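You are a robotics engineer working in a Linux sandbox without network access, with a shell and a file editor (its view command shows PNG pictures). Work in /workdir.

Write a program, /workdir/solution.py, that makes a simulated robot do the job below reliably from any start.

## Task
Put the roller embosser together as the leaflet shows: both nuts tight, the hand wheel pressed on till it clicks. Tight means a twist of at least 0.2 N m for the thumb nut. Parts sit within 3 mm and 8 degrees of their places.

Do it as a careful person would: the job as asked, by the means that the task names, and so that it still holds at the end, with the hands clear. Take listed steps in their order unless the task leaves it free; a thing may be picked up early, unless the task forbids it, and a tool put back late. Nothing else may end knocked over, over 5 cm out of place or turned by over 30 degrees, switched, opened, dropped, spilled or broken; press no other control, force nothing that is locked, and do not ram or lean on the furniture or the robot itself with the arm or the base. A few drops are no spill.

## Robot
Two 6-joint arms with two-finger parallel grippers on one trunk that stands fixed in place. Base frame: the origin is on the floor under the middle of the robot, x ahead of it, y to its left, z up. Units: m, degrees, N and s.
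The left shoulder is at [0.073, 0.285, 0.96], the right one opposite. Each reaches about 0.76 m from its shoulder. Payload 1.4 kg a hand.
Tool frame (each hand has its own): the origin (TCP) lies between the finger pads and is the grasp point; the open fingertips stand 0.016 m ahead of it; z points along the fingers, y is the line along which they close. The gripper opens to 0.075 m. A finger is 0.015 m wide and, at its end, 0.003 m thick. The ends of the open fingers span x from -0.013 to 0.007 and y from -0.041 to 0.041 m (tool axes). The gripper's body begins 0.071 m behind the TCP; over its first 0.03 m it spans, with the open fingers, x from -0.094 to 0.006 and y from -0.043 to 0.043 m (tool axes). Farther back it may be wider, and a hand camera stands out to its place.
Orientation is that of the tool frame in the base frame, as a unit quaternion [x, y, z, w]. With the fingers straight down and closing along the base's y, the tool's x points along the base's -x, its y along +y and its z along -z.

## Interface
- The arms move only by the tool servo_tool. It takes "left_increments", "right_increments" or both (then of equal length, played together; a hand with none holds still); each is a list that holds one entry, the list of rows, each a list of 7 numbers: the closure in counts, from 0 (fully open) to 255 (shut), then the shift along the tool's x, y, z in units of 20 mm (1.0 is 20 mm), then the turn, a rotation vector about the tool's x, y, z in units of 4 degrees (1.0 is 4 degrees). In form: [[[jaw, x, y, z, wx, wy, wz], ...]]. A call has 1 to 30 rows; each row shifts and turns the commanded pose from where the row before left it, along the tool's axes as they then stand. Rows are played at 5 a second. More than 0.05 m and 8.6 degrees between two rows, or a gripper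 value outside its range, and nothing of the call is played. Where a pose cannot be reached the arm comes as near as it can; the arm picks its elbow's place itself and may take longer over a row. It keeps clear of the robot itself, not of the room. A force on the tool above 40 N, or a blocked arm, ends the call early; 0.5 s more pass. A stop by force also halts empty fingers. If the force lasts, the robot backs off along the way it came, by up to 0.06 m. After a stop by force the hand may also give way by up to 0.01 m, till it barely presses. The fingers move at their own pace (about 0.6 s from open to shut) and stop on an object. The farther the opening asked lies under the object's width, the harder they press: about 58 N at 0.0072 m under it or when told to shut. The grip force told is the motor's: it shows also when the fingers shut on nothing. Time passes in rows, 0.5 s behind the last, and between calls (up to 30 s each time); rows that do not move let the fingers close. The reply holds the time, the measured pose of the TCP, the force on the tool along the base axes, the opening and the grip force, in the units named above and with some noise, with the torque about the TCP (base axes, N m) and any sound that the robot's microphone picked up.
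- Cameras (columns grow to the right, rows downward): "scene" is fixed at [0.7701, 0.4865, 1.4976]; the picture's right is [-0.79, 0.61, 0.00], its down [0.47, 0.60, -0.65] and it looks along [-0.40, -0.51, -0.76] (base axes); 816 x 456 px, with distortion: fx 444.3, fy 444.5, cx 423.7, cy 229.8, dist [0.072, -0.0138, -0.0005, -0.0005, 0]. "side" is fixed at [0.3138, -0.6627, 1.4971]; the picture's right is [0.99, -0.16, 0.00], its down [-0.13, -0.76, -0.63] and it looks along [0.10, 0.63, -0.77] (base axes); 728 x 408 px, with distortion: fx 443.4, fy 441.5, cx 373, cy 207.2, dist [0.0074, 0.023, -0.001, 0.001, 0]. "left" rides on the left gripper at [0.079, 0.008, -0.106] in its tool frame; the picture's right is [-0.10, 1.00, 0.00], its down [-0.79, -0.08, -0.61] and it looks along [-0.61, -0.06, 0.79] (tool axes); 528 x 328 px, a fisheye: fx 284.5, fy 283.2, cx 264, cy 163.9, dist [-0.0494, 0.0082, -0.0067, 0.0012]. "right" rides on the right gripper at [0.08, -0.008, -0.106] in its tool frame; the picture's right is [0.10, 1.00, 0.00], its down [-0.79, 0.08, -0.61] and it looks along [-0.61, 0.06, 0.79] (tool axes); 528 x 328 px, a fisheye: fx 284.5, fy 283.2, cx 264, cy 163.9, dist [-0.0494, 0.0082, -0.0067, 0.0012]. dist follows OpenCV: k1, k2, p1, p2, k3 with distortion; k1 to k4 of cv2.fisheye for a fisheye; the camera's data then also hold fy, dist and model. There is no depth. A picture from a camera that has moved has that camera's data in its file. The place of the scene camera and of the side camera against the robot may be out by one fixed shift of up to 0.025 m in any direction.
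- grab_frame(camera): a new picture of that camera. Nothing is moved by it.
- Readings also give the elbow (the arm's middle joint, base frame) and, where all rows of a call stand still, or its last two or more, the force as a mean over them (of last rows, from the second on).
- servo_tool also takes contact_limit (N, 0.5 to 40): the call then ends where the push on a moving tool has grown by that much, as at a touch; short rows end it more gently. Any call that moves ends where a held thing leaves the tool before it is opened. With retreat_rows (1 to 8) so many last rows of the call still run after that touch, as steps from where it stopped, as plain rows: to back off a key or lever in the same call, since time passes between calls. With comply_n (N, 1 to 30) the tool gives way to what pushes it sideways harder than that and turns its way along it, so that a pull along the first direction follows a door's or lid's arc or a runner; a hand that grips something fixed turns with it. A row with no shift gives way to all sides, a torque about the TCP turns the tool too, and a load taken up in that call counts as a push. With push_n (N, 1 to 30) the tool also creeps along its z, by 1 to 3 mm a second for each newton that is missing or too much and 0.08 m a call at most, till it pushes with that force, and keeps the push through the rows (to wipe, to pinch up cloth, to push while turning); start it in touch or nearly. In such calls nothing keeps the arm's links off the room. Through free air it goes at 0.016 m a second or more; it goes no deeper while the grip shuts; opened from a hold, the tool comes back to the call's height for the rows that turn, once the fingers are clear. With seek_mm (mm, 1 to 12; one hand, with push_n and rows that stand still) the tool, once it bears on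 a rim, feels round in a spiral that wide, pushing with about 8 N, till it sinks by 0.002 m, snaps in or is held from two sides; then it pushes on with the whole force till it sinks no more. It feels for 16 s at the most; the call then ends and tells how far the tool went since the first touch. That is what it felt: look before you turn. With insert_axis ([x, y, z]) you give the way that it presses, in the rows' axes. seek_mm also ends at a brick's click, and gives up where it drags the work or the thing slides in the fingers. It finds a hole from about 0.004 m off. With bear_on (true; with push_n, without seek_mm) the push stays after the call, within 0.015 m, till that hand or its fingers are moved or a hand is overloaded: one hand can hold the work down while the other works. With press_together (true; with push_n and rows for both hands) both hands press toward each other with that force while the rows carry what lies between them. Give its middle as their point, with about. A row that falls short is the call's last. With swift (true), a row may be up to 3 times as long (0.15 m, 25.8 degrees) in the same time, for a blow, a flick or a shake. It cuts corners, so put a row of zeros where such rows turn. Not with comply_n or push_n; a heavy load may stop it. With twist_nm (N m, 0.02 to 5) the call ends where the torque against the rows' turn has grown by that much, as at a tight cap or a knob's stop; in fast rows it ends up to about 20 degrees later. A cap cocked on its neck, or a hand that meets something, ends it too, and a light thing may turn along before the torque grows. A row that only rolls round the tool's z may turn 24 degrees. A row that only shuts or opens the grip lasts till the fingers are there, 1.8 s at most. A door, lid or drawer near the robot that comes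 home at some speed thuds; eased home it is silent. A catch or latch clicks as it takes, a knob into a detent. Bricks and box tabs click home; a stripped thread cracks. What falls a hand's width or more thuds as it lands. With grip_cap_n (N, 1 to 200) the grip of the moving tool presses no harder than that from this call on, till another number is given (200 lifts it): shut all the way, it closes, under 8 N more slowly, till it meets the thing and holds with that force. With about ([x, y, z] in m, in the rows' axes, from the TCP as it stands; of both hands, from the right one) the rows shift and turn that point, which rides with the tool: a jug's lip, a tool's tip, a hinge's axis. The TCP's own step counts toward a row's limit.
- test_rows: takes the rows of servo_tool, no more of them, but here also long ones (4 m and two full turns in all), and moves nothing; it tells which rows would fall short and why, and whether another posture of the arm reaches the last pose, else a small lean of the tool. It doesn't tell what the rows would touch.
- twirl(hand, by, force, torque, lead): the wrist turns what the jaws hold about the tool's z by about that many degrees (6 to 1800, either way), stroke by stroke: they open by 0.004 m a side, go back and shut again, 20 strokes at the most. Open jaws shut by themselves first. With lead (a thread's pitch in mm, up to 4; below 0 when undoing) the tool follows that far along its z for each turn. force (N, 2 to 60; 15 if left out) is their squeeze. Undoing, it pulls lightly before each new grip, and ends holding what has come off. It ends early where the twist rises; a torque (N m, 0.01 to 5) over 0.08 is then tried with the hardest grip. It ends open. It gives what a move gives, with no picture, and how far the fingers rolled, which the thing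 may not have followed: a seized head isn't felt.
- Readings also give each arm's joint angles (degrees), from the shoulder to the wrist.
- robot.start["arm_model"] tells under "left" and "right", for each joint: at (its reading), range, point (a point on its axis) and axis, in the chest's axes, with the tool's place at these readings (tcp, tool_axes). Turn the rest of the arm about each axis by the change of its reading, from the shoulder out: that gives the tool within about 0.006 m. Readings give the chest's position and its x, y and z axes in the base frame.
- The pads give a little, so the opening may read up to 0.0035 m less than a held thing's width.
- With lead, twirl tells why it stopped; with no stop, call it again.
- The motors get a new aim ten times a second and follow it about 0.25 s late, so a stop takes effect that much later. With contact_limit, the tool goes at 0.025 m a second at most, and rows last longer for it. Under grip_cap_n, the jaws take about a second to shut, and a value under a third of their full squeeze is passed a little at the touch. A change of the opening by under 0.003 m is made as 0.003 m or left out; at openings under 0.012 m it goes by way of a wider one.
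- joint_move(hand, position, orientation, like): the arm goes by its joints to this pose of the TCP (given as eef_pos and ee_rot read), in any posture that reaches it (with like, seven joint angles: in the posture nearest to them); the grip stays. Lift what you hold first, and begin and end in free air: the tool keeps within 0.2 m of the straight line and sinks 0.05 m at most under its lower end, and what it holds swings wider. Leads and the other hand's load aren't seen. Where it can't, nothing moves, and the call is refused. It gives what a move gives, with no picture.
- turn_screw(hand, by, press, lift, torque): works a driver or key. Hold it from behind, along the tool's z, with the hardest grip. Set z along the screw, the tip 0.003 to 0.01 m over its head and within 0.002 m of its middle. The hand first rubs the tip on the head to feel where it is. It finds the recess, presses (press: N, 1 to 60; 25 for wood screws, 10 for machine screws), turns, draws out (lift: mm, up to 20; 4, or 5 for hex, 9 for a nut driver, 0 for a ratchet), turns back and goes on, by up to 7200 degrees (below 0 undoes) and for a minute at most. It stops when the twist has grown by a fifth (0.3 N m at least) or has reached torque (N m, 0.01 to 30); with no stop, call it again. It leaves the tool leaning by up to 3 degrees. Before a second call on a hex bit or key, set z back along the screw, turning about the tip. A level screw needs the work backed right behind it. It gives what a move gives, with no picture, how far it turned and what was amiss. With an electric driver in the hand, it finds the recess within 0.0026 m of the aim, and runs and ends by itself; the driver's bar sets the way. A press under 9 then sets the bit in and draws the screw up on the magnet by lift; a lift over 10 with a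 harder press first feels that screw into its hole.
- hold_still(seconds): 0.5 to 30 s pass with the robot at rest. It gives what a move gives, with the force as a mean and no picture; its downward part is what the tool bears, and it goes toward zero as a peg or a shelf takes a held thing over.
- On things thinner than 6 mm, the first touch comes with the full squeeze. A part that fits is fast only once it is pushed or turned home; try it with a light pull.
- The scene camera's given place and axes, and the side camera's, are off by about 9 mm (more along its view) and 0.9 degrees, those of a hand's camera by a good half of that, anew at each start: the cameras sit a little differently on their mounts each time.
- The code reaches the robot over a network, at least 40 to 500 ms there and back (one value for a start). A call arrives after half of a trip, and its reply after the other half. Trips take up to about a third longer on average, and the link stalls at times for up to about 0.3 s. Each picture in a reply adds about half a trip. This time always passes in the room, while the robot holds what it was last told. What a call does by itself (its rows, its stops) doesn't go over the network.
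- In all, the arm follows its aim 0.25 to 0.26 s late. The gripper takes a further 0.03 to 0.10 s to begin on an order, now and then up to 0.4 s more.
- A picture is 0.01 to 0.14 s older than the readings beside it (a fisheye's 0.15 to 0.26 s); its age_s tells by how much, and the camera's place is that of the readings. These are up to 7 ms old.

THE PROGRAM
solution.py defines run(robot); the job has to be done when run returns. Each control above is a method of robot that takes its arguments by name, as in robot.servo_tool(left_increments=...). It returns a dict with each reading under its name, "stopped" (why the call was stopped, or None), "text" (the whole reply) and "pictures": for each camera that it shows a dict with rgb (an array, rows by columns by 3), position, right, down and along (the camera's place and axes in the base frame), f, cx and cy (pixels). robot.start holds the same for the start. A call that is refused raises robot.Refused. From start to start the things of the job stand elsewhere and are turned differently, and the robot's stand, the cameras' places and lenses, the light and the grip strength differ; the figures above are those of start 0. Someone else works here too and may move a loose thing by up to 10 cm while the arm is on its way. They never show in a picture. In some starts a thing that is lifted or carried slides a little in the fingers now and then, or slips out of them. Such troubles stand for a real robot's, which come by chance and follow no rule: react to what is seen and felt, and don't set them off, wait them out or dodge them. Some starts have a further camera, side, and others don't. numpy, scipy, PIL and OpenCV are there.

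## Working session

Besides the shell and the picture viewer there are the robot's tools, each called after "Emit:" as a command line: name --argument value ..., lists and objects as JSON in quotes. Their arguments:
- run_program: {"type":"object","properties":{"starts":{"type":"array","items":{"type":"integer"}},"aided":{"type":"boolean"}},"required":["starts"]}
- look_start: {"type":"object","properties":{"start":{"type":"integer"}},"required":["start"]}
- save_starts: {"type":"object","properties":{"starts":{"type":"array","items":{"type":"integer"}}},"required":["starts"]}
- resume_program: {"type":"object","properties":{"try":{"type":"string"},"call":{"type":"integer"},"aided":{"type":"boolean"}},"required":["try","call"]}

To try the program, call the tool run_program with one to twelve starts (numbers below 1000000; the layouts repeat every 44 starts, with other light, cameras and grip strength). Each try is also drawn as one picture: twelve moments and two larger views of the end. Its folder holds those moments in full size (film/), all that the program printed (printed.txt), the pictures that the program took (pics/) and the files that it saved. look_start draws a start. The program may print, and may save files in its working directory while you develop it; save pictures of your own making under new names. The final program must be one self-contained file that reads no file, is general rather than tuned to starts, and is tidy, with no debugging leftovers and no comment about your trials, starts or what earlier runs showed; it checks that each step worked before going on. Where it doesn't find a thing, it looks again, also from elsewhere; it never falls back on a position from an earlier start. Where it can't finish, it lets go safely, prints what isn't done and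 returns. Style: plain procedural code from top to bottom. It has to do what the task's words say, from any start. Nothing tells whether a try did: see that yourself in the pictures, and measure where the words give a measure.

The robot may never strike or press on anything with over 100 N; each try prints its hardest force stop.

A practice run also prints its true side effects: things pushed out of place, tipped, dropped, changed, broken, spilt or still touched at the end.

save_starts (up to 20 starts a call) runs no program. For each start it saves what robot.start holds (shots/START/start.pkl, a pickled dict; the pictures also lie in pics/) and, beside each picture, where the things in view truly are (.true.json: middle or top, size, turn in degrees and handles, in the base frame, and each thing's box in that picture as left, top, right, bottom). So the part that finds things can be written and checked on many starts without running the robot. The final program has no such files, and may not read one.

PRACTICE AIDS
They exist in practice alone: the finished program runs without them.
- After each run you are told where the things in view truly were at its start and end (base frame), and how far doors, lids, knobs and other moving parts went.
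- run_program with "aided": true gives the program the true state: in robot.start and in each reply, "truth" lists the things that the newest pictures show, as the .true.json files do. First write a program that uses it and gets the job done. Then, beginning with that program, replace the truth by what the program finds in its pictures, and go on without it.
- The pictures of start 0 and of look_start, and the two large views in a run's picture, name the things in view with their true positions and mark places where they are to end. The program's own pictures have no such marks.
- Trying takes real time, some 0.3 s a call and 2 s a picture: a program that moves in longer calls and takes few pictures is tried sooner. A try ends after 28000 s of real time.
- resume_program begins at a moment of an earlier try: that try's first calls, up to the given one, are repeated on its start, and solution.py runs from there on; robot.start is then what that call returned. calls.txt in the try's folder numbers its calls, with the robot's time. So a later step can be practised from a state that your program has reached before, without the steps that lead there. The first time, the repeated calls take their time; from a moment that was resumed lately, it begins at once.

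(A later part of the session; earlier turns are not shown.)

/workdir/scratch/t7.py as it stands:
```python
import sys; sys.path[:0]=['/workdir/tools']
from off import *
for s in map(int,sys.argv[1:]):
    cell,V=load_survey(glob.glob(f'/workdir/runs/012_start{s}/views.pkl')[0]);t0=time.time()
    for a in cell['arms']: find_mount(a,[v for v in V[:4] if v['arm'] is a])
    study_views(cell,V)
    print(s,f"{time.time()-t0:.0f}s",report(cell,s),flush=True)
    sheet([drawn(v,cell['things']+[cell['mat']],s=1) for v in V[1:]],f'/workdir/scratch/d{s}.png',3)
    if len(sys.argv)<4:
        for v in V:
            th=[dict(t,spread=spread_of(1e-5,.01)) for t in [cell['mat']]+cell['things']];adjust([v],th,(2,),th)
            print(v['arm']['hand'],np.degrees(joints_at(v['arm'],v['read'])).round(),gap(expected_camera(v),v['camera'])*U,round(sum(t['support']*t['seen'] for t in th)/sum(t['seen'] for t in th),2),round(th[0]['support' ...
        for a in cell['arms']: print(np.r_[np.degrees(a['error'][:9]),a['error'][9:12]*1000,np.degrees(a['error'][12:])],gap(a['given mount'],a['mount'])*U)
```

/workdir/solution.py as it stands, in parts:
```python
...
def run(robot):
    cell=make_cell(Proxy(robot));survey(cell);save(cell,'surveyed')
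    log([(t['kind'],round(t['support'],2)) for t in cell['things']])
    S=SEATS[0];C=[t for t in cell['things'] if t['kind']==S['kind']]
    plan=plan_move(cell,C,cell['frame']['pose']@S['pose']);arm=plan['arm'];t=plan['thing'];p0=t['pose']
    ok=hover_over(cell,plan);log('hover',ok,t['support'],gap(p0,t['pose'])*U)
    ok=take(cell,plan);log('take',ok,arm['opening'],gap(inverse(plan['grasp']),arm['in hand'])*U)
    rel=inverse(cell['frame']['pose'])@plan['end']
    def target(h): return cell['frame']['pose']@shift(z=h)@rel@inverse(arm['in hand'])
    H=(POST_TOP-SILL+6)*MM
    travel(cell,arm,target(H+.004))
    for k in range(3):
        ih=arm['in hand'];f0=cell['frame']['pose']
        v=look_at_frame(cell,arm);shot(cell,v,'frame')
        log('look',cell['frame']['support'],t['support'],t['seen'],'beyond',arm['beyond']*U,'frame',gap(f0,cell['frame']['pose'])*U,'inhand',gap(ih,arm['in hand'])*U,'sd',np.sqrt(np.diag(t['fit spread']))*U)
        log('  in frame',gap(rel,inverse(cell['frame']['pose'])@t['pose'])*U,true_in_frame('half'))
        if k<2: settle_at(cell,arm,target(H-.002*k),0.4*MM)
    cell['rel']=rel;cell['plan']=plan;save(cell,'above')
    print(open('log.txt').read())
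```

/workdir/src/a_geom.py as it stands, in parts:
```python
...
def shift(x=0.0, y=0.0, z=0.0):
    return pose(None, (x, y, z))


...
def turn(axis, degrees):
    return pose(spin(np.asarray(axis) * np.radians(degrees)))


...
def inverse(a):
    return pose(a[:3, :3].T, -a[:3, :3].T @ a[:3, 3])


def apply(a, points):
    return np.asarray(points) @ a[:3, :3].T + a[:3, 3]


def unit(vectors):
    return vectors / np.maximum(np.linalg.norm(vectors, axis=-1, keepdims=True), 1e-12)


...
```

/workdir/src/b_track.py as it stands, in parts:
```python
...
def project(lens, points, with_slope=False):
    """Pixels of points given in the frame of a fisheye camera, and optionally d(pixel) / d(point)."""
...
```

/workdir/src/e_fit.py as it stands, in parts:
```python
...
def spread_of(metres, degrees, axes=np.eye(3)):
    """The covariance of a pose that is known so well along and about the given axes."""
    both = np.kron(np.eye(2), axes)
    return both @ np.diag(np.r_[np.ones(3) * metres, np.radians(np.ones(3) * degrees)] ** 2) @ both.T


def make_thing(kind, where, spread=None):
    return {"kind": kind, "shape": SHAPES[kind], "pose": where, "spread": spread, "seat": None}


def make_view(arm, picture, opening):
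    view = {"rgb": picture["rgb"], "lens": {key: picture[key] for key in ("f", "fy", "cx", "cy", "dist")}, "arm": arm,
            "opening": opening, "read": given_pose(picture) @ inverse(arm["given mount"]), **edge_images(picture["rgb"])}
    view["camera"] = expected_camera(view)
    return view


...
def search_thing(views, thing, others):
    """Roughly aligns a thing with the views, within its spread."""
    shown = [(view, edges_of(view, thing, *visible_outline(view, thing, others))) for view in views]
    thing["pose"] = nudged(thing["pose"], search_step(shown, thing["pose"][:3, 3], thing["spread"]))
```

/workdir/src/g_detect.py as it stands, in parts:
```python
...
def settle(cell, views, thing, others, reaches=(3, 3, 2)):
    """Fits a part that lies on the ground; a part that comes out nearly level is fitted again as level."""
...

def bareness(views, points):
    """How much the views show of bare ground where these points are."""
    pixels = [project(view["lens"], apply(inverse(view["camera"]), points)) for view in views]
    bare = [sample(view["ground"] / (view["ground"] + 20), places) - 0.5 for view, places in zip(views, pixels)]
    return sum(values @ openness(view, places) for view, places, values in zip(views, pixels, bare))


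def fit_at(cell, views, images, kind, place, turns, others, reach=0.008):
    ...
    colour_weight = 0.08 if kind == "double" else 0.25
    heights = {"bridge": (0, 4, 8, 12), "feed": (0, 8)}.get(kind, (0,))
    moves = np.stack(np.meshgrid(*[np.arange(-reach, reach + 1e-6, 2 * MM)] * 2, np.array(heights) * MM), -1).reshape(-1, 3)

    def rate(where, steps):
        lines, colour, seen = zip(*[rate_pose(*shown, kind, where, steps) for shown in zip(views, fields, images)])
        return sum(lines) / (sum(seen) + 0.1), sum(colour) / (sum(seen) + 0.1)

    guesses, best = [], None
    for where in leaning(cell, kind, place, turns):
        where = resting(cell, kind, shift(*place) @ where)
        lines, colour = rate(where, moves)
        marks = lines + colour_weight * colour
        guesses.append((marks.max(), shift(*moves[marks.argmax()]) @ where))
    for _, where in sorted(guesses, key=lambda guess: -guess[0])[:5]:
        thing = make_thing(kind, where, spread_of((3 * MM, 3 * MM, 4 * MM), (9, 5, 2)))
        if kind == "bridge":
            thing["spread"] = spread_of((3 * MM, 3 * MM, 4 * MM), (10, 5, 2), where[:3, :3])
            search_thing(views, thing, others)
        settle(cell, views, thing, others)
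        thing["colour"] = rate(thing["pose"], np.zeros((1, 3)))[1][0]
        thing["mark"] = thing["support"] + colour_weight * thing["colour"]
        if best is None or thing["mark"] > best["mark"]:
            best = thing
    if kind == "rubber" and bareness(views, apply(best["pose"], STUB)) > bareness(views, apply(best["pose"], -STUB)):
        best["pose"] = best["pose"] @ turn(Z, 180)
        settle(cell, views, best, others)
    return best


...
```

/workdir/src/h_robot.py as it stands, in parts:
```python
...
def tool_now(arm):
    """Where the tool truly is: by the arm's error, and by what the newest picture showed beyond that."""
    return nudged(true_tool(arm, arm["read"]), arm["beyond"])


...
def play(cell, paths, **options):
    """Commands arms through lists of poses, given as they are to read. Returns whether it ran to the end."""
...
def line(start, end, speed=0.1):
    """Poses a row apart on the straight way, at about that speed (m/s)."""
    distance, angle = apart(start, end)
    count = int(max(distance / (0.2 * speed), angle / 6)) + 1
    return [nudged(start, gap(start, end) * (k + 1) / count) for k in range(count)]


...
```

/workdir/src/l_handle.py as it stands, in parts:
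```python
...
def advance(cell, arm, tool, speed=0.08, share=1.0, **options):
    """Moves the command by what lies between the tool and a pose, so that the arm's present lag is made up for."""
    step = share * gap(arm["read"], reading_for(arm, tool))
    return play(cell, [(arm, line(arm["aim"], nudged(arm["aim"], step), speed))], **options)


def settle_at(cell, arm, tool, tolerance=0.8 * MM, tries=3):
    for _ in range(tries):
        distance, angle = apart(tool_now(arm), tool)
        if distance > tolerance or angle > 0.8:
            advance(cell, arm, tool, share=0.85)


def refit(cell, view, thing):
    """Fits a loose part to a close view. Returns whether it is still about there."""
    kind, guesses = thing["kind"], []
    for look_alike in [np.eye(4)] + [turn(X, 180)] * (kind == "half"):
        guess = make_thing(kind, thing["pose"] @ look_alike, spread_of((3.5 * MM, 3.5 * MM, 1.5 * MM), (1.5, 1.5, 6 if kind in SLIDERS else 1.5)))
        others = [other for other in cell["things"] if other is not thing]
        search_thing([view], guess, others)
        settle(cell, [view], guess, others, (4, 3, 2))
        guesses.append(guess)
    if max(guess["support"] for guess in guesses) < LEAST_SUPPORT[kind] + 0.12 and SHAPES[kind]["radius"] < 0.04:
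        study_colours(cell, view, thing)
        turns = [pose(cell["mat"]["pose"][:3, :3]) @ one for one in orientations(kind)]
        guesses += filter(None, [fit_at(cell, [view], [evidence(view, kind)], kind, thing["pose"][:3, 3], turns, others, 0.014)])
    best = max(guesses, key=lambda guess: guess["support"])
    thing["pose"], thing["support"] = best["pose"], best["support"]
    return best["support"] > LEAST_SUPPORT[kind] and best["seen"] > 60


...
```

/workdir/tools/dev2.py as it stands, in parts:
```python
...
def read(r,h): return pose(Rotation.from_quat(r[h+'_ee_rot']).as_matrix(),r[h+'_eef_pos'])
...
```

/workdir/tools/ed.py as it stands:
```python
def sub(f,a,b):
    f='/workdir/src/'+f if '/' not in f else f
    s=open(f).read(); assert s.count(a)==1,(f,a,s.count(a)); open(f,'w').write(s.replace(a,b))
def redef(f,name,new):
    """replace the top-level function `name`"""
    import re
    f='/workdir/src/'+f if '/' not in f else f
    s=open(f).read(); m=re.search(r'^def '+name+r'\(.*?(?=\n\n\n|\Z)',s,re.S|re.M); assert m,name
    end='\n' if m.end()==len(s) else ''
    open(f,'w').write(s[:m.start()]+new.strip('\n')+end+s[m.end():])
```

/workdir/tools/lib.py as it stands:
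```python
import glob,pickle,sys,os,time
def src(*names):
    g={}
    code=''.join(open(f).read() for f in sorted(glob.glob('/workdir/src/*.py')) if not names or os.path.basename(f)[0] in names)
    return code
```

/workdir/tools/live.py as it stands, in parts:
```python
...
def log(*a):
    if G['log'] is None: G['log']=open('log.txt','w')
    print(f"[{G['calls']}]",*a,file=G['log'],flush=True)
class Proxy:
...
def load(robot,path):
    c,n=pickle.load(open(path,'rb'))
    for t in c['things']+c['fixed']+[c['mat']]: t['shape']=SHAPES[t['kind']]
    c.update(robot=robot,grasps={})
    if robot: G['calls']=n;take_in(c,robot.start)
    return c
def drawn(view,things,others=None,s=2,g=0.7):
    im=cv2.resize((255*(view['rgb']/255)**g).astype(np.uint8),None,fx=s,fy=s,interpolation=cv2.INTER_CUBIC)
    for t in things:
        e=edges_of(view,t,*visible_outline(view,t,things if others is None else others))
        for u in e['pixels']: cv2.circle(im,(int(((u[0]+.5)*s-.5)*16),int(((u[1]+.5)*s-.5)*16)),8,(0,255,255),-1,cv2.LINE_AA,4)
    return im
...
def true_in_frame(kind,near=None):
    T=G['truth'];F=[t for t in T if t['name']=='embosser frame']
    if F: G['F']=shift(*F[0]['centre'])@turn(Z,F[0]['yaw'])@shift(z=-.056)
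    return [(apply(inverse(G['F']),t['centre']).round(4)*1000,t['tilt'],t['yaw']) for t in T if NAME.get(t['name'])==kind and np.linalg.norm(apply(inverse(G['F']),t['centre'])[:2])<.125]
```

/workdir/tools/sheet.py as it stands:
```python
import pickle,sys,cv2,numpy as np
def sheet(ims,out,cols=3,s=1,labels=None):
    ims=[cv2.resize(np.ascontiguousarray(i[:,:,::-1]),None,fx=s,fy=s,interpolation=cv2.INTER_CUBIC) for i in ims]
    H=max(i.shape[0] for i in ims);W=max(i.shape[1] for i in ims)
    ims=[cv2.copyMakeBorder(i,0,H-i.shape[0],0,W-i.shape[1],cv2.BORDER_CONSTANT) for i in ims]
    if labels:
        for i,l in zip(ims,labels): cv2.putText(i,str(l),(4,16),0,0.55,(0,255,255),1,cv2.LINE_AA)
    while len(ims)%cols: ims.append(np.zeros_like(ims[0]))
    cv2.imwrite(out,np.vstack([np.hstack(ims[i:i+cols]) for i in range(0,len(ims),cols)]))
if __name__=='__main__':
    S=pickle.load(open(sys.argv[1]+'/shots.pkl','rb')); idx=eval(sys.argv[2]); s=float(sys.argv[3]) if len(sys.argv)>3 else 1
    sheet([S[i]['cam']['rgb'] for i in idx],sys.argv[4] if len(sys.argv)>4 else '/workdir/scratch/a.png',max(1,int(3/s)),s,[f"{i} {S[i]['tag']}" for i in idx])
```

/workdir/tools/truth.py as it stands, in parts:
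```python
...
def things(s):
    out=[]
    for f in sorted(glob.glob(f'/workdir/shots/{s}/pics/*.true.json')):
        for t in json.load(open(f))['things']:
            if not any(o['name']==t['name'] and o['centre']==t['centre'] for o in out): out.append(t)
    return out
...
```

View /workdir/runs/013_start32/film.png

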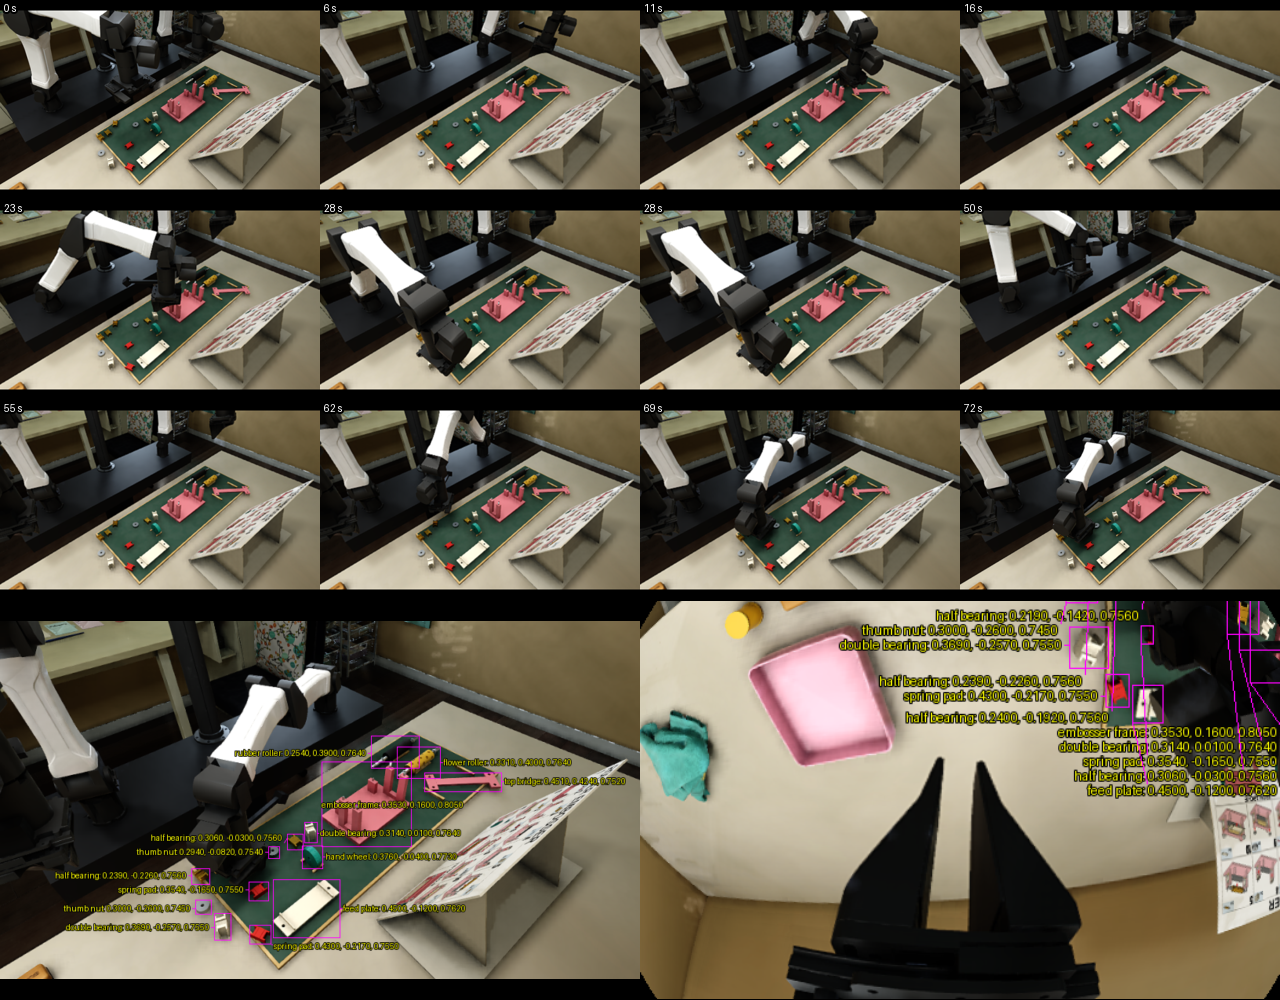

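```bash
cd /workdir && export OMP_NUM_THREADS=1 OPENBLAS_NUM_THREADS=1 && cat runs/013_start32/pics/036_left.json | cut -c1-600; cat >> tools/live.py <<'E'
def file_view(cell,path,opening):
    import json
    j=json.load(open(path+'.json'));j['rgb']=cv2.imread(path+'.png')[:,:,::-1].copy()
    return make_view(cell['arms'][path.endswith('right')],j,opening)
def crop(view,things,others=None,r=55,s=4):
    u=project(view['lens'],apply(inverse(view['camera']),things[0]['pose'][:3,3][None]))[0]
    return cv2.getRectSubPix(drawn(view,things,others,s),(2*r*s,2*r*s),(float(u[0]*s),float(u[1]*s)))
E
cat > scratch/r1.py <<'E'
import sys; sys.path[:0]=['/workdir/tools']
from live import *
cell=load(None,'/workdir/runs/013_start32/surveyed.pkl');v=file_view(cell,'/workdir/runs/013_start32/pics/036_left',.04)
t=min(cell['things'],key=lambda t:np.linalg.norm(t['pose'][:3,3]-(.219,-.142,.756)));print(t['pose'])
ims=[crop(v,[t])]
for L in (np.eye(4),turn(X,180)):
    g=make_thing('half',t['pose']@L,spread_of((3.5*MM,3.5*MM,1.5*MM),(1.5,1.5,6)));search_thing([v],g,[]);ims.append(crop(v,[g]));settle(cell,[v],g,[],(4,3,2));ims.append(crop(v,[g]));print(g['support'],g['pose'][:3,3]*1000)
ims.append(cv2.resize(v['rgb'],(440,273)))
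sheet(ims,'/workdir/scratch/a.png',3)
E
python3 scratch/r1.py
```

```text
{"position": [0.1733, -0.0782, 0.9261], "right": [0.6731, 0.7396, 0.0011], "down": [0.6144, -0.56, 0.5557], "along": [0.4117, -0.3734, -0.8313], "f": 284.5, "cx": 264.0, "cy": 163.9, "fy": 283.2, "dist": [-0.0494, 0.0082, -0.0067, 0.0012], "model": "fisheye", "age_s": 0.23}
[[ 0.59 -0.81 -0.    0.22]
 [ 0.81  0.59 -0.   -0.14]
 [ 0.    0.    1.    0.75]
 [ 0.    0.    0.    1.  ]]
0.46481846575039926 [ 222.13 -143.1   753.17]
0.4784790152792942 [ 222.19 -143.09  753.04]
```

View /workdir/scratch/a.png

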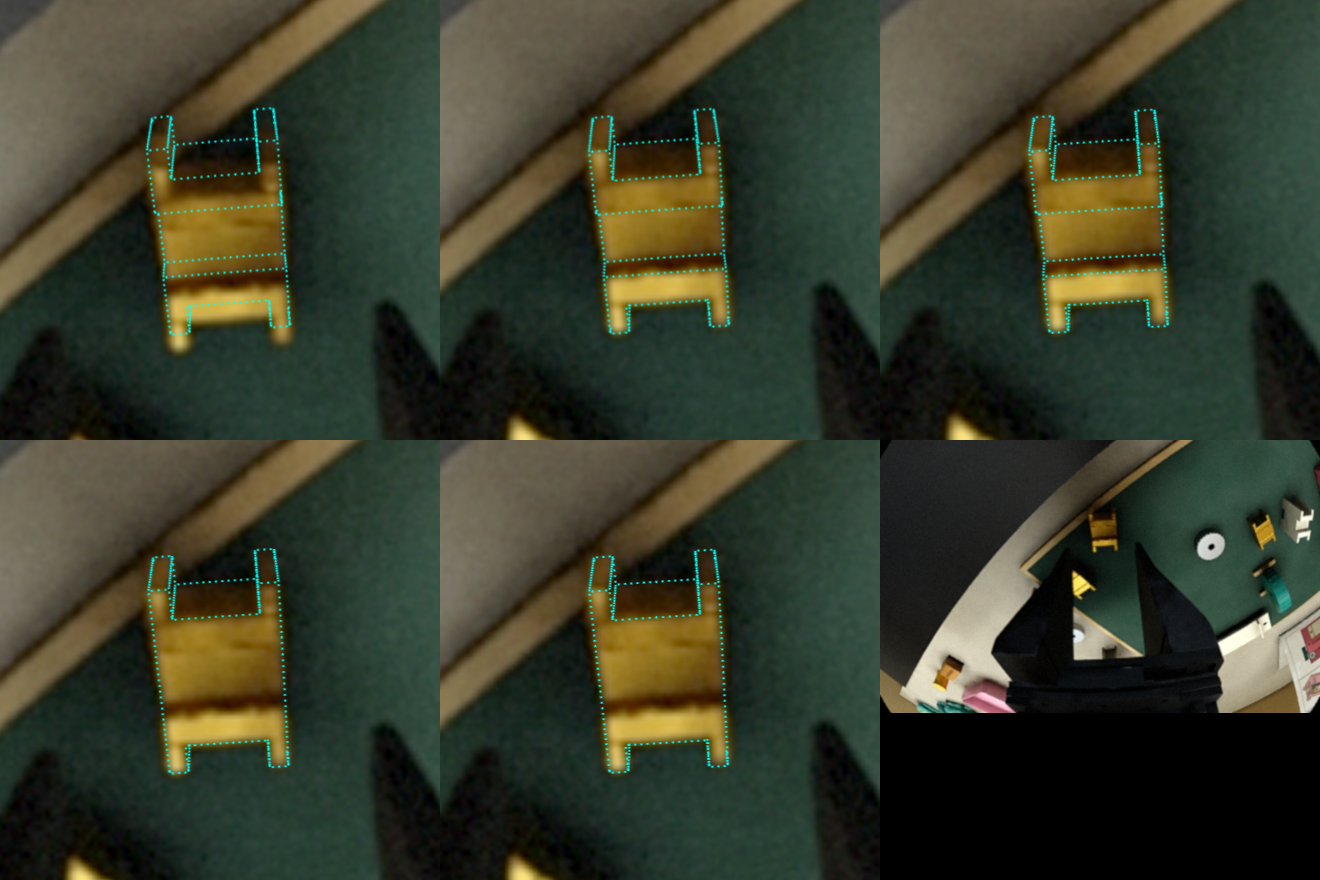

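```bash
cd /workdir && export OMP_NUM_THREADS=1 OPENBLAS_NUM_THREADS=1 && python3 - <<'E'
import sys; sys.path.insert(0,'/workdir/tools')
from ed import *
sub('g_detect.py','''    guesses, best = [], None
''','''    guesses, fitted = [], []
''')
sub('g_detect.py','''        thing["mark"] = thing["support"] + colour_weight * thing["colour"]
        if best is None or thing["mark"] > best["mark"]:
            best = thing
''','''        fitted.append(thing)
    best = max(fitted, key=lambda thing: merit(thing) / fitted[0]["seen"] + colour_weight * thing["colour"])
    if kind == "half":
        over = make_thing(kind, best["pose"] @ turn(X, 180))
        settle(cell, views, over, others)
        best = dict(max(best, over, key=merit), colour=best["colour"])
''')
sub('g_detect.py','''def bareness(''','''def merit(thing):
    """The length of a fitted thing's edges that is borne out, less what chance would give."""
    return thing["seen"] * (thing["support"] - 0.24)


def bareness(''')
sub('l_handle.py','best = max(guesses, key=lambda guess: guess["support"])','best = max(guesses, key=merit)')
E
(python3 scratch/t7.py 32 37 39 3 12 28 > scratch/o1.txt &  python3 scratch/t7.py 1 6 9 16 19 26 > scratch/o2.txt; wait); cat scratch/o1.txt scratch/o2.txt | sed 's/mat.*rub/rub/'
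sed -i "s/cell=make_cell(Proxy(robot));survey(cell);save(cell,'surveyed')/cell=load(Proxy(robot),'\/workdir\/runs\/013_start32\/surveyed.pkl')/; /round(t\['support'\],2)/d" solution.py
```

```text
32 14s rub 42 flo 50 fee 68 whe 64 pad 55 54 hal 51 56 48 50 dou 50 49 nut 83 73
37 14s rub 27 flo 44 fee 63 whe 63 pad 57 60 hal 56 52 48 53 dou 54 52 nut 86 74
39 15s rub 41 flo 43 fee 59 whe 54 pad 50 49 hal 49 46 41 45 dou 43 50 nut 72 68
3 20s rub 35 flo 48 fee 58 whe 57 pad 51 52 hal 48 48 48 48 dou 46 50 nut 80 76
12 20s rub 41 flo 40 fee 58 whe 61 pad 50 59 hal 54 51 44 51 dou 45 51 nut 84 72
28 25s rub 39 flo 39 fee 60 whe 58 pad 53 52 hal 51 46 45 48 dou 45 41 nut 67 60
1 14s rub 34 flo 48 fee 60 whe 62 pad 49 58 hal 54 52 48 51 dou 51 49 nut 81 61
6 15s rub 45 flo 51 fee 61 whe 69 pad 59 50 hal 44 51 54 46 dou 43 !!MISSING nut 81 !!MISSING
9 17s rub 39 flo 48 fee 59 whe 62 pad 60 46 hal 49 50 49 42 dou 41 46 nut 84 63
16 22s rub 39 flo 42 fee 65 whe 60 pad 51 58 hal 48 53 47 44 dou 52 !!MISSING nut 83 77
19 18s rub 35 flo 46 fee 65 whe 54 pad 50 47 hal 51 45 45 41 dou 47 43!!(17,87|0) nut 79 73
26 21s rub 39 flo 49 fee 63 whe 66 pad 50 54 hal 46 49 51 45 dou 49 49 nut 62 56
```

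Emit:
resume_program --try "013_start32" --call 26 --aided true

```text
start 32: the program ran to its end; ended at 76 s after 18 calls; force stops 0; side effects: em foot0 is still touched; picture: runs/014_start32/film.png
truly, at the start (base frame, m): embosser frame middle [0.353, 0.16, 0.805], turned -90.0 degrees; half bearing middle [0.219, -0.142, 0.756], turned -126.0 degrees; double bearing middle [0.314, 0.01, 0.764], turned -115.0 degrees; half bearing middle [0.24, -0.192, 0.756], turned -90.0 degrees; spring pad middle [0.354, -0.165, 0.755], turned -3.0 degrees; half bearing middle [0.239, -0.226, 0.756], turned 92.0 degrees; double bearing middle [0.369, -0.257, 0.755], turned -115.0 degrees; half bearing middle [0.306, -0.03, 0.756], turned -90.0 degrees; spring pad middle [0.43, -0.217, 0.755], turned 112.0 degrees; rubber roller middle [0.254, 0.39, 0.764], turned 0.0 degrees; flower roller middle [0.331, 0.4, 0.764], turned -180.0 degrees; top bridge middle [0.451, 0.424, 0.752], turned 49.0 degrees; feed plate middle [0.45, -0.12, 0.762], turned -90.0 degrees; thumb nut middle [0.287, -0.082, 0.754], turned -113.0 degrees; thumb nut middle [0.3, -0.26, 0.745], turned -12.0 degrees; hand wheel middle [0.376, -0.04, 0.773], turned -180.0 degrees
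truly, at the end (base frame, m): embosser frame middle [0.353, 0.16, 0.805], turned -90.0 degrees; half bearing middle [0.368, 0.24, 0.857], turned -89.0 degrees; double bearing middle [0.314, 0.01, 0.764], turned -115.0 degrees; half bearing middle [0.24, -0.192, 0.756], turned -90.0 degrees; spring pad middle [0.354, -0.165, 0.755], turned -3.0 degrees; half bearing middle [0.239, -0.226, 0.756], turned 92.0 degrees; double bearing middle [0.369, -0.257, 0.755], turned -115.0 degrees; half bearing middle [0.306, -0.03, 0.756], turned -90.0 degrees; spring pad middle [0.43, -0.217, 0.755], turned 112.0 degrees; rubber roller middle [0.254, 0.39, 0.764], turned 0.0 degrees; flower roller middle [0.331, 0.4, 0.764], turned -180.0 degrees; top bridge middle [0.451, 0.424, 0.752], turned 49.0 degrees; feed plate middle [0.45, -0.12, 0.762], turned -90.0 degrees; thumb nut middle [0.287, -0.082, 0.754], turned -113.0 degrees; thumb nut middle [0.3, -0.26, 0.745], turned -12.0 degrees; hand wheel middle [0.376, -0.04, 0.773], turned -180.0 degrees
[29] hover True 0.45392680826386794 [ 2.57 -1.36  0.14 -0.    0.    0.32]
[34] take True 0.0185 [-0.41  0.    0.47  0.   -0.03  0.  ]
[36] look 0.6001791334201853 0.546005058494587 402.587386381947 beyond [-0.07  0.52  0.12  0.19 -0.13 -0.01] frame [ 0.56  0.3  -0.   -0.    0.   -0.  ] inhand [-0.94 -0.22  0.89 -0.54 -1.41  0.15] sd [0.59 0.13 0.81 0.8  0.78 0.47]
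[36]   in frame [-0.17  0.73 80.84  1.83  0.75  0.04] [(array([-80.,  17., 114.]), 0, -89.0)]
[40] look 0.601815368049581 0.5035319741133135 398.8182728891013 beyond [ 0.07  0.33 -0.22  0.16 -0.21 -0.03] frame [ 0.33  0.73  0.   -0.    0.    0.08] inhand [-0.76 -0.17  1.04  0.26 -0.6  -0.16] sd [0.54 0.18 0.82 0.87 0.74 0.6 ]
[40]   in frame [ 1.31  0.76 74.16  0.7  -0.18 -0.17] [(array([-79.,  16., 108.]), 2, -90.0)]
[44] look 0.6040837862622178 0.5103215120422867 386.72646132383693 beyond [ 0.29  0.73 -0.22  0.2  -0.21 -0.07] frame [ 0.15  0.22  0.   -0.    0.    0.06] inhand [-0.28 -0.03  0.38  0.15  0.33  0.24] sd [0.48 0.2  0.78 0.86 0.73 0.71]
[44]   in frame [ 0.39 -0.22 72.92 -0.53 -0.18 -0.17] [(array([-80.,  15., 108.]), 2, -89.0)]
[44] SAVED above
```

View /workdir/runs/014_start32/044_frame.jpg

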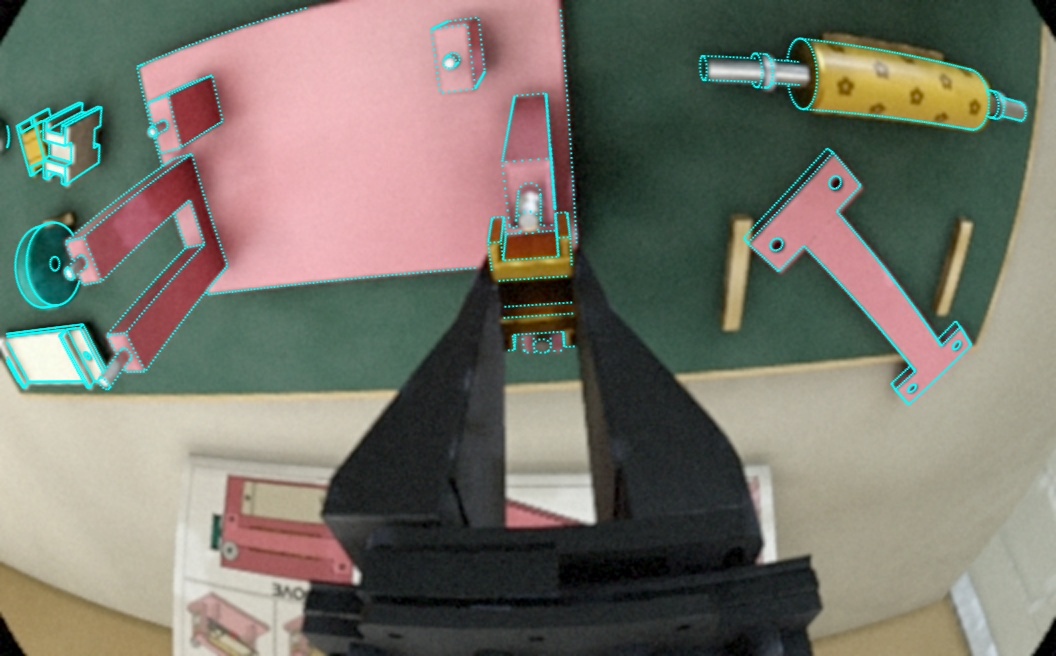

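```bash
cd /workdir && export OMP_NUM_THREADS=1 OPENBLAS_NUM_THREADS=1 && ls runs/014_start32/pics/*left.png | tail -4 && cat > scratch/r1.py <<'E'
import sys; sys.path[:0]=['/workdir/tools']
from live import *
cell=load(None,'/workdir/runs/014_start32/above.pkl');arm=cell['arms'][0]
v=file_view(cell,sorted(glob.glob('/workdir/runs/014_start32/pics/*left.png'))[-1][:-4],.0185);v['camera']=tool_now(arm)@arm['mount']
t=arm['held'];print(arm['in hand'][:3,3]*1000,arm['mount'][:3,3]*1000,arm['given mount'][:3,3]*1000)
a=crop(v,[t],[],45,7)
t2=dict(t,pose=shift(*unit(v['camera'][:3,3]-t['pose'][:3,3])*.0055)@t['pose'])
b=crop(v,[t2],[],45,7)
sheet([a,b],'/workdir/scratch/a.png',2)
E
python3 scratch/r1.py
```

```text
runs/014_start32/pics/037_left.png
runs/014_start32/pics/045_left.png
runs/014_start32/pics/050_left.png
runs/014_start32/pics/055_left.png
[-2.39 -0.42 14.29] [  76.86    5.89 -107.24] [  79.59    7.13 -106.63]
```

View /workdir/scratch/a.png

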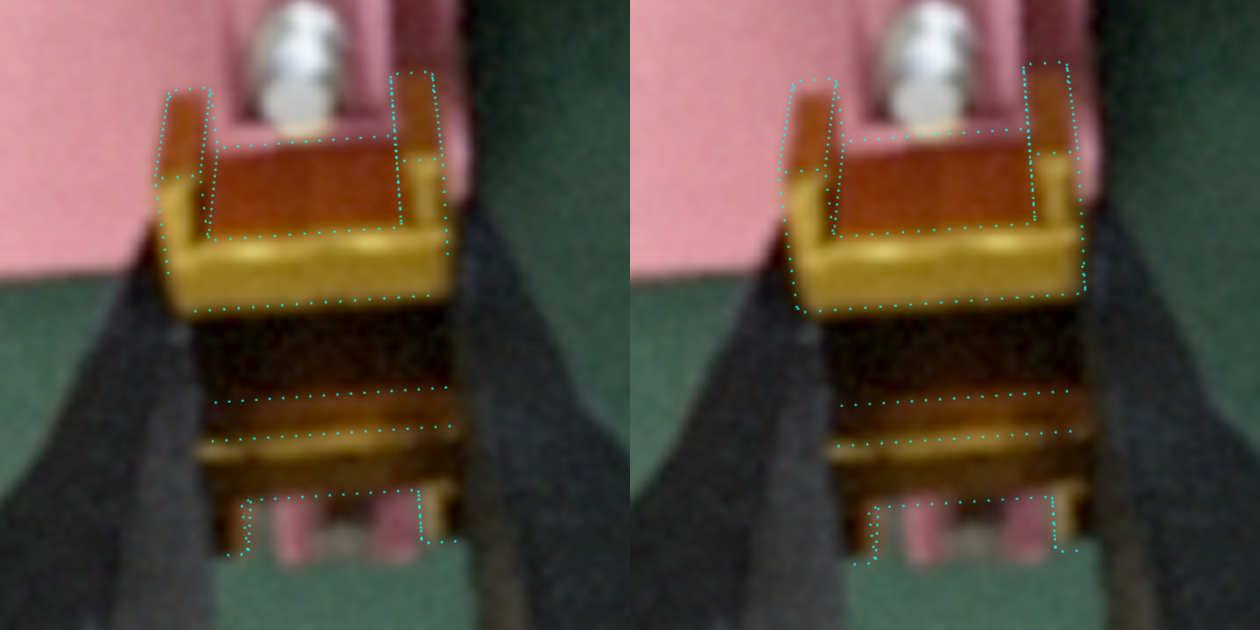

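```bash
cd /workdir && cat > solution.py <<'E'
import sys; sys.path.insert(0,'/workdir/tools')
from live import *
def run(robot):
    cell=load(Proxy(robot),'/workdir/runs/014_start32/above.pkl');arm=cell['arms'][0];F=cell['frame']['pose']
    T0=tool_now(arm)
    def pos(): return (apply(inverse(F),tool_now(arm)[:3,3])-apply(inverse(F),T0[:3,3]))*1000
    def at(x,y,z): return shift(*(F[:3,:3]@np.array([x,y,z])*MM))@T0
    def rep(tag): log(tag,pos(),'rot',gap(T0,tool_now(arm))[3:]*57.3,'lag',gap(arm['aim'],arm['read'])[:3]*1000,'F',cell['reply']['left_wrist_force'],'t',cell['reply']['time_s'])
    for k in range(5):
        play(cell,[(arm,[shift(z=-.003)@arm['aim']])]);rep('down')
    play(cell,[(arm,[arm['aim']]*3)],push_n=5,seek_mm=5);rep('seek');log(cell['reply']['text'][:700]);arm['aim']=arm['read']
    cell['robot'].grab_frame(camera='left');log(true_in_frame('half'))
    ref=pos()
    for off in [(2,0),(0,2),(-1.5,-1.5),(3,-2)]:
        advance(cell,arm,at(ref[0],ref[1],0),0.05);settle_at(cell,arm,at(ref[0]+off[0],ref[1]+off[1],-5),.5*MM);rep(f'off {off}')
        play(cell,[(arm,[arm['aim']]*3)],push_n=5,seek_mm=5);rep('seek');log(cell['reply']['stopped'],[l for l in cell['reply']['text'].split('\n') if 'seek' in l or 'felt' in l or 'sank' in l]);arm['aim']=arm['read']
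    print(open('log.txt').read())
E
```

```text
(no output)
```

Emit:
resume_program --try "014_start32" --call 44 --aided true

```text
start 32: the program ran to its end; ended at 189 s after 27 calls; force stops 0; side effects: em foot0 is still touched; picture: runs/015_start32/film.png
truly, at the start (base frame, m): embosser frame middle [0.353, 0.16, 0.805], turned -90.0 degrees; half bearing middle [0.219, -0.142, 0.756], turned -126.0 degrees; double bearing middle [0.314, 0.01, 0.764], turned -115.0 degrees; half bearing middle [0.24, -0.192, 0.756], turned -90.0 degrees; spring pad middle [0.354, -0.165, 0.755], turned -3.0 degrees; half bearing middle [0.239, -0.226, 0.756], turned 92.0 degrees; double bearing middle [0.369, -0.257, 0.755], turned -115.0 degrees; half bearing middle [0.306, -0.03, 0.756], turned -90.0 degrees; spring pad middle [0.43, -0.217, 0.755], turned 112.0 degrees; rubber roller middle [0.254, 0.39, 0.764], turned 0.0 degrees; flower roller middle [0.331, 0.4, 0.764], turned -180.0 degrees; top bridge middle [0.451, 0.424, 0.752], turned 49.0 degrees; feed plate middle [0.45, -0.12, 0.762], turned -90.0 degrees; thumb nut middle [0.287, -0.082, 0.754], turned -113.0 degrees; thumb nut middle [0.3, -0.26, 0.745], turned -12.0 degrees; hand wheel middle [0.376, -0.04, 0.773], turned -180.0 degrees
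truly, at the end (base frame, m): embosser frame middle [0.353, 0.16, 0.805], turned -90.0 degrees; half bearing middle [0.366, 0.241, 0.851], turned -90.0 degrees; double bearing middle [0.314, 0.01, 0.764], turned -115.0 degrees; half bearing middle [0.24, -0.192, 0.756], turned -90.0 degrees; spring pad middle [0.354, -0.165, 0.755], turned -3.0 degrees; half bearing middle [0.239, -0.226, 0.756], turned 92.0 degrees; double bearing middle [0.369, -0.257, 0.755], turned -115.0 degrees; half bearing middle [0.306, -0.03, 0.756], turned -90.0 degrees; spring pad middle [0.43, -0.217, 0.755], turned 112.0 degrees; rubber roller middle [0.254, 0.39, 0.764], turned 0.0 degrees; flower roller middle [0.331, 0.4, 0.764], turned -180.0 degrees; top bridge middle [0.451, 0.424, 0.752], turned 49.0 degrees; feed plate middle [0.45, -0.12, 0.762], turned -90.0 degrees; thumb nut middle [0.287, -0.082, 0.754], turned -113.0 degrees; thumb nut middle [0.3, -0.26, 0.745], turned -12.0 degrees; hand wheel middle [0.376, -0.04, 0.773], turned -180.0 degrees
[45] down [ 0.52 -0.36 -2.51] rot [-0.01  0.   -0.  ] lag [-1.14 -1.24  0.41] F [-6.4, 0.9, 0.2] t 76.8
[46] down [-0.31  1.08 -4.92] rot [ 0.   -0.22  0.12] lag [ 0.26 -0.44  0.91] F [2.7, -1.0, 1.1] t 77.8
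[47] down [ 0.22  1.31 -7.23] rot [-0.   -0.22  0.  ] lag [ 0.46 -0.94  1.61] F [-0.3, 0.0, 0.0] t 78.7
[48] down [ -0.41   2.18 -10.75] rot [ 0.   -0.44  0.12] lag [ 1.26 -0.34  1.01] F [-5.1, 0.1, 0.0] t 79.6
[49] down [  0.01   2.42 -13.79] rot [ 0.   -0.33  0.  ] lag [ 1.46 -0.74  1.01] F [-0.5, -0.1, -0.4] t 80.5
[50] seek [ -1.57   1.4  -76.84] rot [-1.57 -4.24  0.25] lag [ -0.54   0.66 -63.29] F [0.9, -1.8, 7.3] t 102.1
[50] time_s: 102.1
left_eef_pos: [0.3683, 0.2448, 0.7905]
left_ee_rot: [-0.001, 0.999, -0.018, -0.029]
left_wrist_force: [0.9, -1.8, 7.3]
left_mean force: [1.18, -0.01, 5.83]
left_wrist_torque: [0.02, -0.04, 0.05]
left_grip_width: 0.0185
left_finger_force: 55.7
left_joint angles: [7.7, 33.9, 0.0, 106.8, 42.3, 87.4, 7.7]
left_elbow: [0.226, 0.278, 1.179]
right_eef_pos: [0.3082, -0.389, 1.0174]
right_ee_rot: [0.173, 0.982, -0.017, 0.077]
right_wrist_force: [1.0, 0.2, 0.9]
right_mean force: [0.39, 0.09, 0.05]
right_wrist_torque: [0.0, 0.0, 0.02]
right_grip_width: 0.0133
right_finger_force: 0.1
right_joint angles: [-19.5, -0.1, 0.0, 95.2, 75.8, 90.4, 0.3]
right_elbow: [0.0789, -0.307, 1.224]
left joi
[51] [(array([-80.,  18.,  31.]), 3, -90.0)]
[55] off (2, 0) [-1.5  -1.   -5.44] rot [0.57 0.57 0.01] lag [-13.     7.26 -15.64] F [-0.3, -0.8, -0.1] t 107.5
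[56] seek [-1.4  -0.88 -6.25] rot [-1.11 -0.67  0.21] lag [-12.9    6.96 -16.94] F [2.1, -2.1, 6.8] t 125.0
[56] None []
[60] off (0, 2) [-3.07  0.12 -6.35] rot [ 0.6   0.9  -0.23] lag [-11.7    6.44  -8.58] F [2.0, -0.1, 2.7] t 129.0
[61] seek [-2.53 -1.26 -6.15] rot [ 1.25 -0.57 -0.2 ] lag [-13.1    6.04  -8.88] F [1.8, -0.5, 8.2] t 146.3
[61] None []
[65] off (-1.5, -1.5) [-2.63 -0.17 -6.25] rot [-0.08  0.11 -0.  ] lag [-3.18 -0.1  -9.01] F [-1.2, -0.4, 1.7] t 150.1
[66] seek [-3.65  0.02 -6.18] rot [-2.31 -1.33  0.31] lag [-2.98  0.6  -9.51] F [0.3, -2.4, 6.4] t 167.4
[66] None []
[70] off (3, -2) [-1.65 -0.38 -6.1 ] rot [ 0.9  -0.12  0.02] lag [-1.36 11.59 -9.18] F [1.6, 1.5, 1.4] t 171.1
[71] seek [-2.4  -0.77 -6.19] rot [-0.88 -1.12  0.22] lag [-1.76 12.09 -9.68] F [-0.5, -1.4, 6.6] t 188.4
[71] None []
```

```bash
cd /workdir && cat > solution.py <<'E'
import sys; sys.path.insert(0,'/workdir/tools')
from live import *
def run(robot):
    cell=load(Proxy(robot),'/workdir/runs/014_start32/above.pkl');arm=cell['arms'][0];F=cell['frame']['pose']
    T0=tool_now(arm)
    def pos(): return (apply(inverse(F),tool_now(arm)[:3,3])-apply(inverse(F),T0[:3,3]))*1000
    def sh(x,y,z): return shift(*(F[:3,:3]@np.array([x,y,z])*MM))
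    def s(): return '(%.1f %.1f %.1f)'%tuple(pos())
    def rep(tag): log(tag,pos(),'rot',gap(T0,tool_now(arm))[3:]*57.3,'lag',gap(arm['aim'],arm['read'])[:3]*1000,'F',cell['reply']['left_wrist_force'])
    # stiffness on the rim
    settle_at(cell,arm,sh(3,2,-2)@T0,.5*MM);A=arm['aim'];o=[]
    for k in range(8):
        play(cell,[(arm,[sh(0,0,-2.5*(k+1))@A])]);o.append(s()+str(cell['reply']['left_wrist_force'][2]))
    log(*o);cell['robot'].grab_frame(camera='left');log(true_in_frame('half'));play(cell,[(arm,line(arm['aim'],A))])
    for deep in (5,8):
      for off in [(2,0),(0,2.5),(-1.5,-1.5),(2.5,-2)]:
        settle_at(cell,arm,sh(off[0],2+off[1],-2)@T0,.5*MM);A=arm['aim'];o=[f'{deep} {off}',s()]
        play(cell,[(arm,line(A,sh(0,0,-5-deep)@A,0.03))]);o.append(s())
        for r in (1.5,2.5,3.5,4.5,5.5,6.5):
            play(cell,[(arm,[sh((r+a/8)*np.cos(a*np.pi/4),(r+a/8)*np.sin(a*np.pi/4),-5-deep)@A for a in range(8)])]);o.append(s())
            if pos()[2]<-9.5: break
        log(*o);play(cell,[(arm,line(arm['aim'],A))])
    print(open('log.txt').read())
E
```

```text
(no output)
```

Emit:
resume_program --try "014_start32" --call 44 --aided true

```text
start 32: the program ran to its end; ended at 146 s after 61 calls; force stops 0; side effects: em foot0 is still touched; picture: runs/016_start32/film.png
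truly, at the start (base frame, m): embosser frame middle [0.353, 0.16, 0.805], turned -90.0 degrees; half bearing middle [0.219, -0.142, 0.756], turned -126.0 degrees; double bearing middle [0.314, 0.01, 0.764], turned -115.0 degrees; half bearing middle [0.24, -0.192, 0.756], turned -90.0 degrees; spring pad middle [0.354, -0.165, 0.755], turned -3.0 degrees; half bearing middle [0.239, -0.226, 0.756], turned 92.0 degrees; double bearing middle [0.369, -0.257, 0.755], turned -115.0 degrees; half bearing middle [0.306, -0.03, 0.756], turned -90.0 degrees; spring pad middle [0.43, -0.217, 0.755], turned 112.0 degrees; rubber roller middle [0.254, 0.39, 0.764], turned 0.0 degrees; flower roller middle [0.331, 0.4, 0.764], turned -180.0 degrees; top bridge middle [0.451, 0.424, 0.752], turned 49.0 degrees; feed plate middle [0.45, -0.12, 0.762], turned -90.0 degrees; thumb nut middle [0.287, -0.082, 0.754], turned -113.0 degrees; thumb nut middle [0.3, -0.26, 0.745], turned -12.0 degrees; hand wheel middle [0.376, -0.04, 0.773], turned -180.0 degrees
truly, at the end (base frame, m): embosser frame middle [0.352, 0.16, 0.805], turned -90.0 degrees; half bearing middle [0.369, 0.24, 0.853], turned -90.0 degrees; double bearing middle [0.314, 0.01, 0.764], turned -115.0 degrees; half bearing middle [0.24, -0.192, 0.756], turned -90.0 degrees; spring pad middle [0.354, -0.165, 0.755], turned -3.0 degrees; half bearing middle [0.239, -0.226, 0.756], turned 92.0 degrees; double bearing middle [0.369, -0.257, 0.755], turned -115.0 degrees; half bearing middle [0.306, -0.03, 0.756], turned -90.0 degrees; spring pad middle [0.43, -0.217, 0.755], turned 112.0 degrees; rubber roller middle [0.254, 0.39, 0.764], turned 0.0 degrees; flower roller middle [0.331, 0.4, 0.764], turned -180.0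 degrees; top bridge middle [0.451, 0.424, 0.752], turned 49.0 degrees; feed plate middle [0.45, -0.12, 0.762], turned -90.0 degrees; thumb nut middle [0.287, -0.082, 0.754], turned -113.0 degrees; thumb nut middle [0.3, -0.26, 0.745], turned -12.0 degrees; hand wheel middle [0.376, -0.04, 0.773], turned -180.0 degrees
[55] (3.7 3.6 -3.1)-0.4 (3.4 4.1 -5.9)-0.2 (3.2 4.4 -6.3)1.4 (2.7 3.7 -7.2)2.5 (2.6 2.6 -14.9)0.0 (2.5 2.7 -16.1)0.6 (2.3 2.8 -18.4)0.1 (2.6 2.8 -20.8)-0.4
[56] [(array([-79.,  17.,  87.]), 2, -90.0)]
[62] 5 (2, 0) (3.0 1.8 -0.2) (1.4 3.2 -7.3) (1.9 1.7 -11.5)
[68] 5 (0, 2.5) (-0.7 4.2 -2.1) (0.2 3.3 -9.3) (0.8 2.3 -15.0)
[74] 5 (-1.5, -1.5) (-1.2 0.1 -1.2) (-0.0 1.9 -7.0) (1.1 1.7 -12.0)
[80] 5 (2.5, -2) (2.4 1.1 -1.1) (2.3 1.7 -7.4) (2.4 1.7 -10.6)
[86] 8 (2, 0) (2.9 3.4 -0.2) (1.7 2.9 -10.8) (2.1 1.9 -15.7)
[92] 8 (0, 2.5) (-0.4 4.3 -2.0) (-0.2 3.3 -12.9) (0.7 2.4 -15.4)
[98] 8 (-1.5, -1.5) (-1.7 0.0 -1.4) (0.3 2.7 -9.5) (0.8 1.1 -14.3)
[104] 8 (2.5, -2) (3.0 0.4 -1.5) (2.7 1.7 -7.7) (2.6 1.3 -13.3)
```

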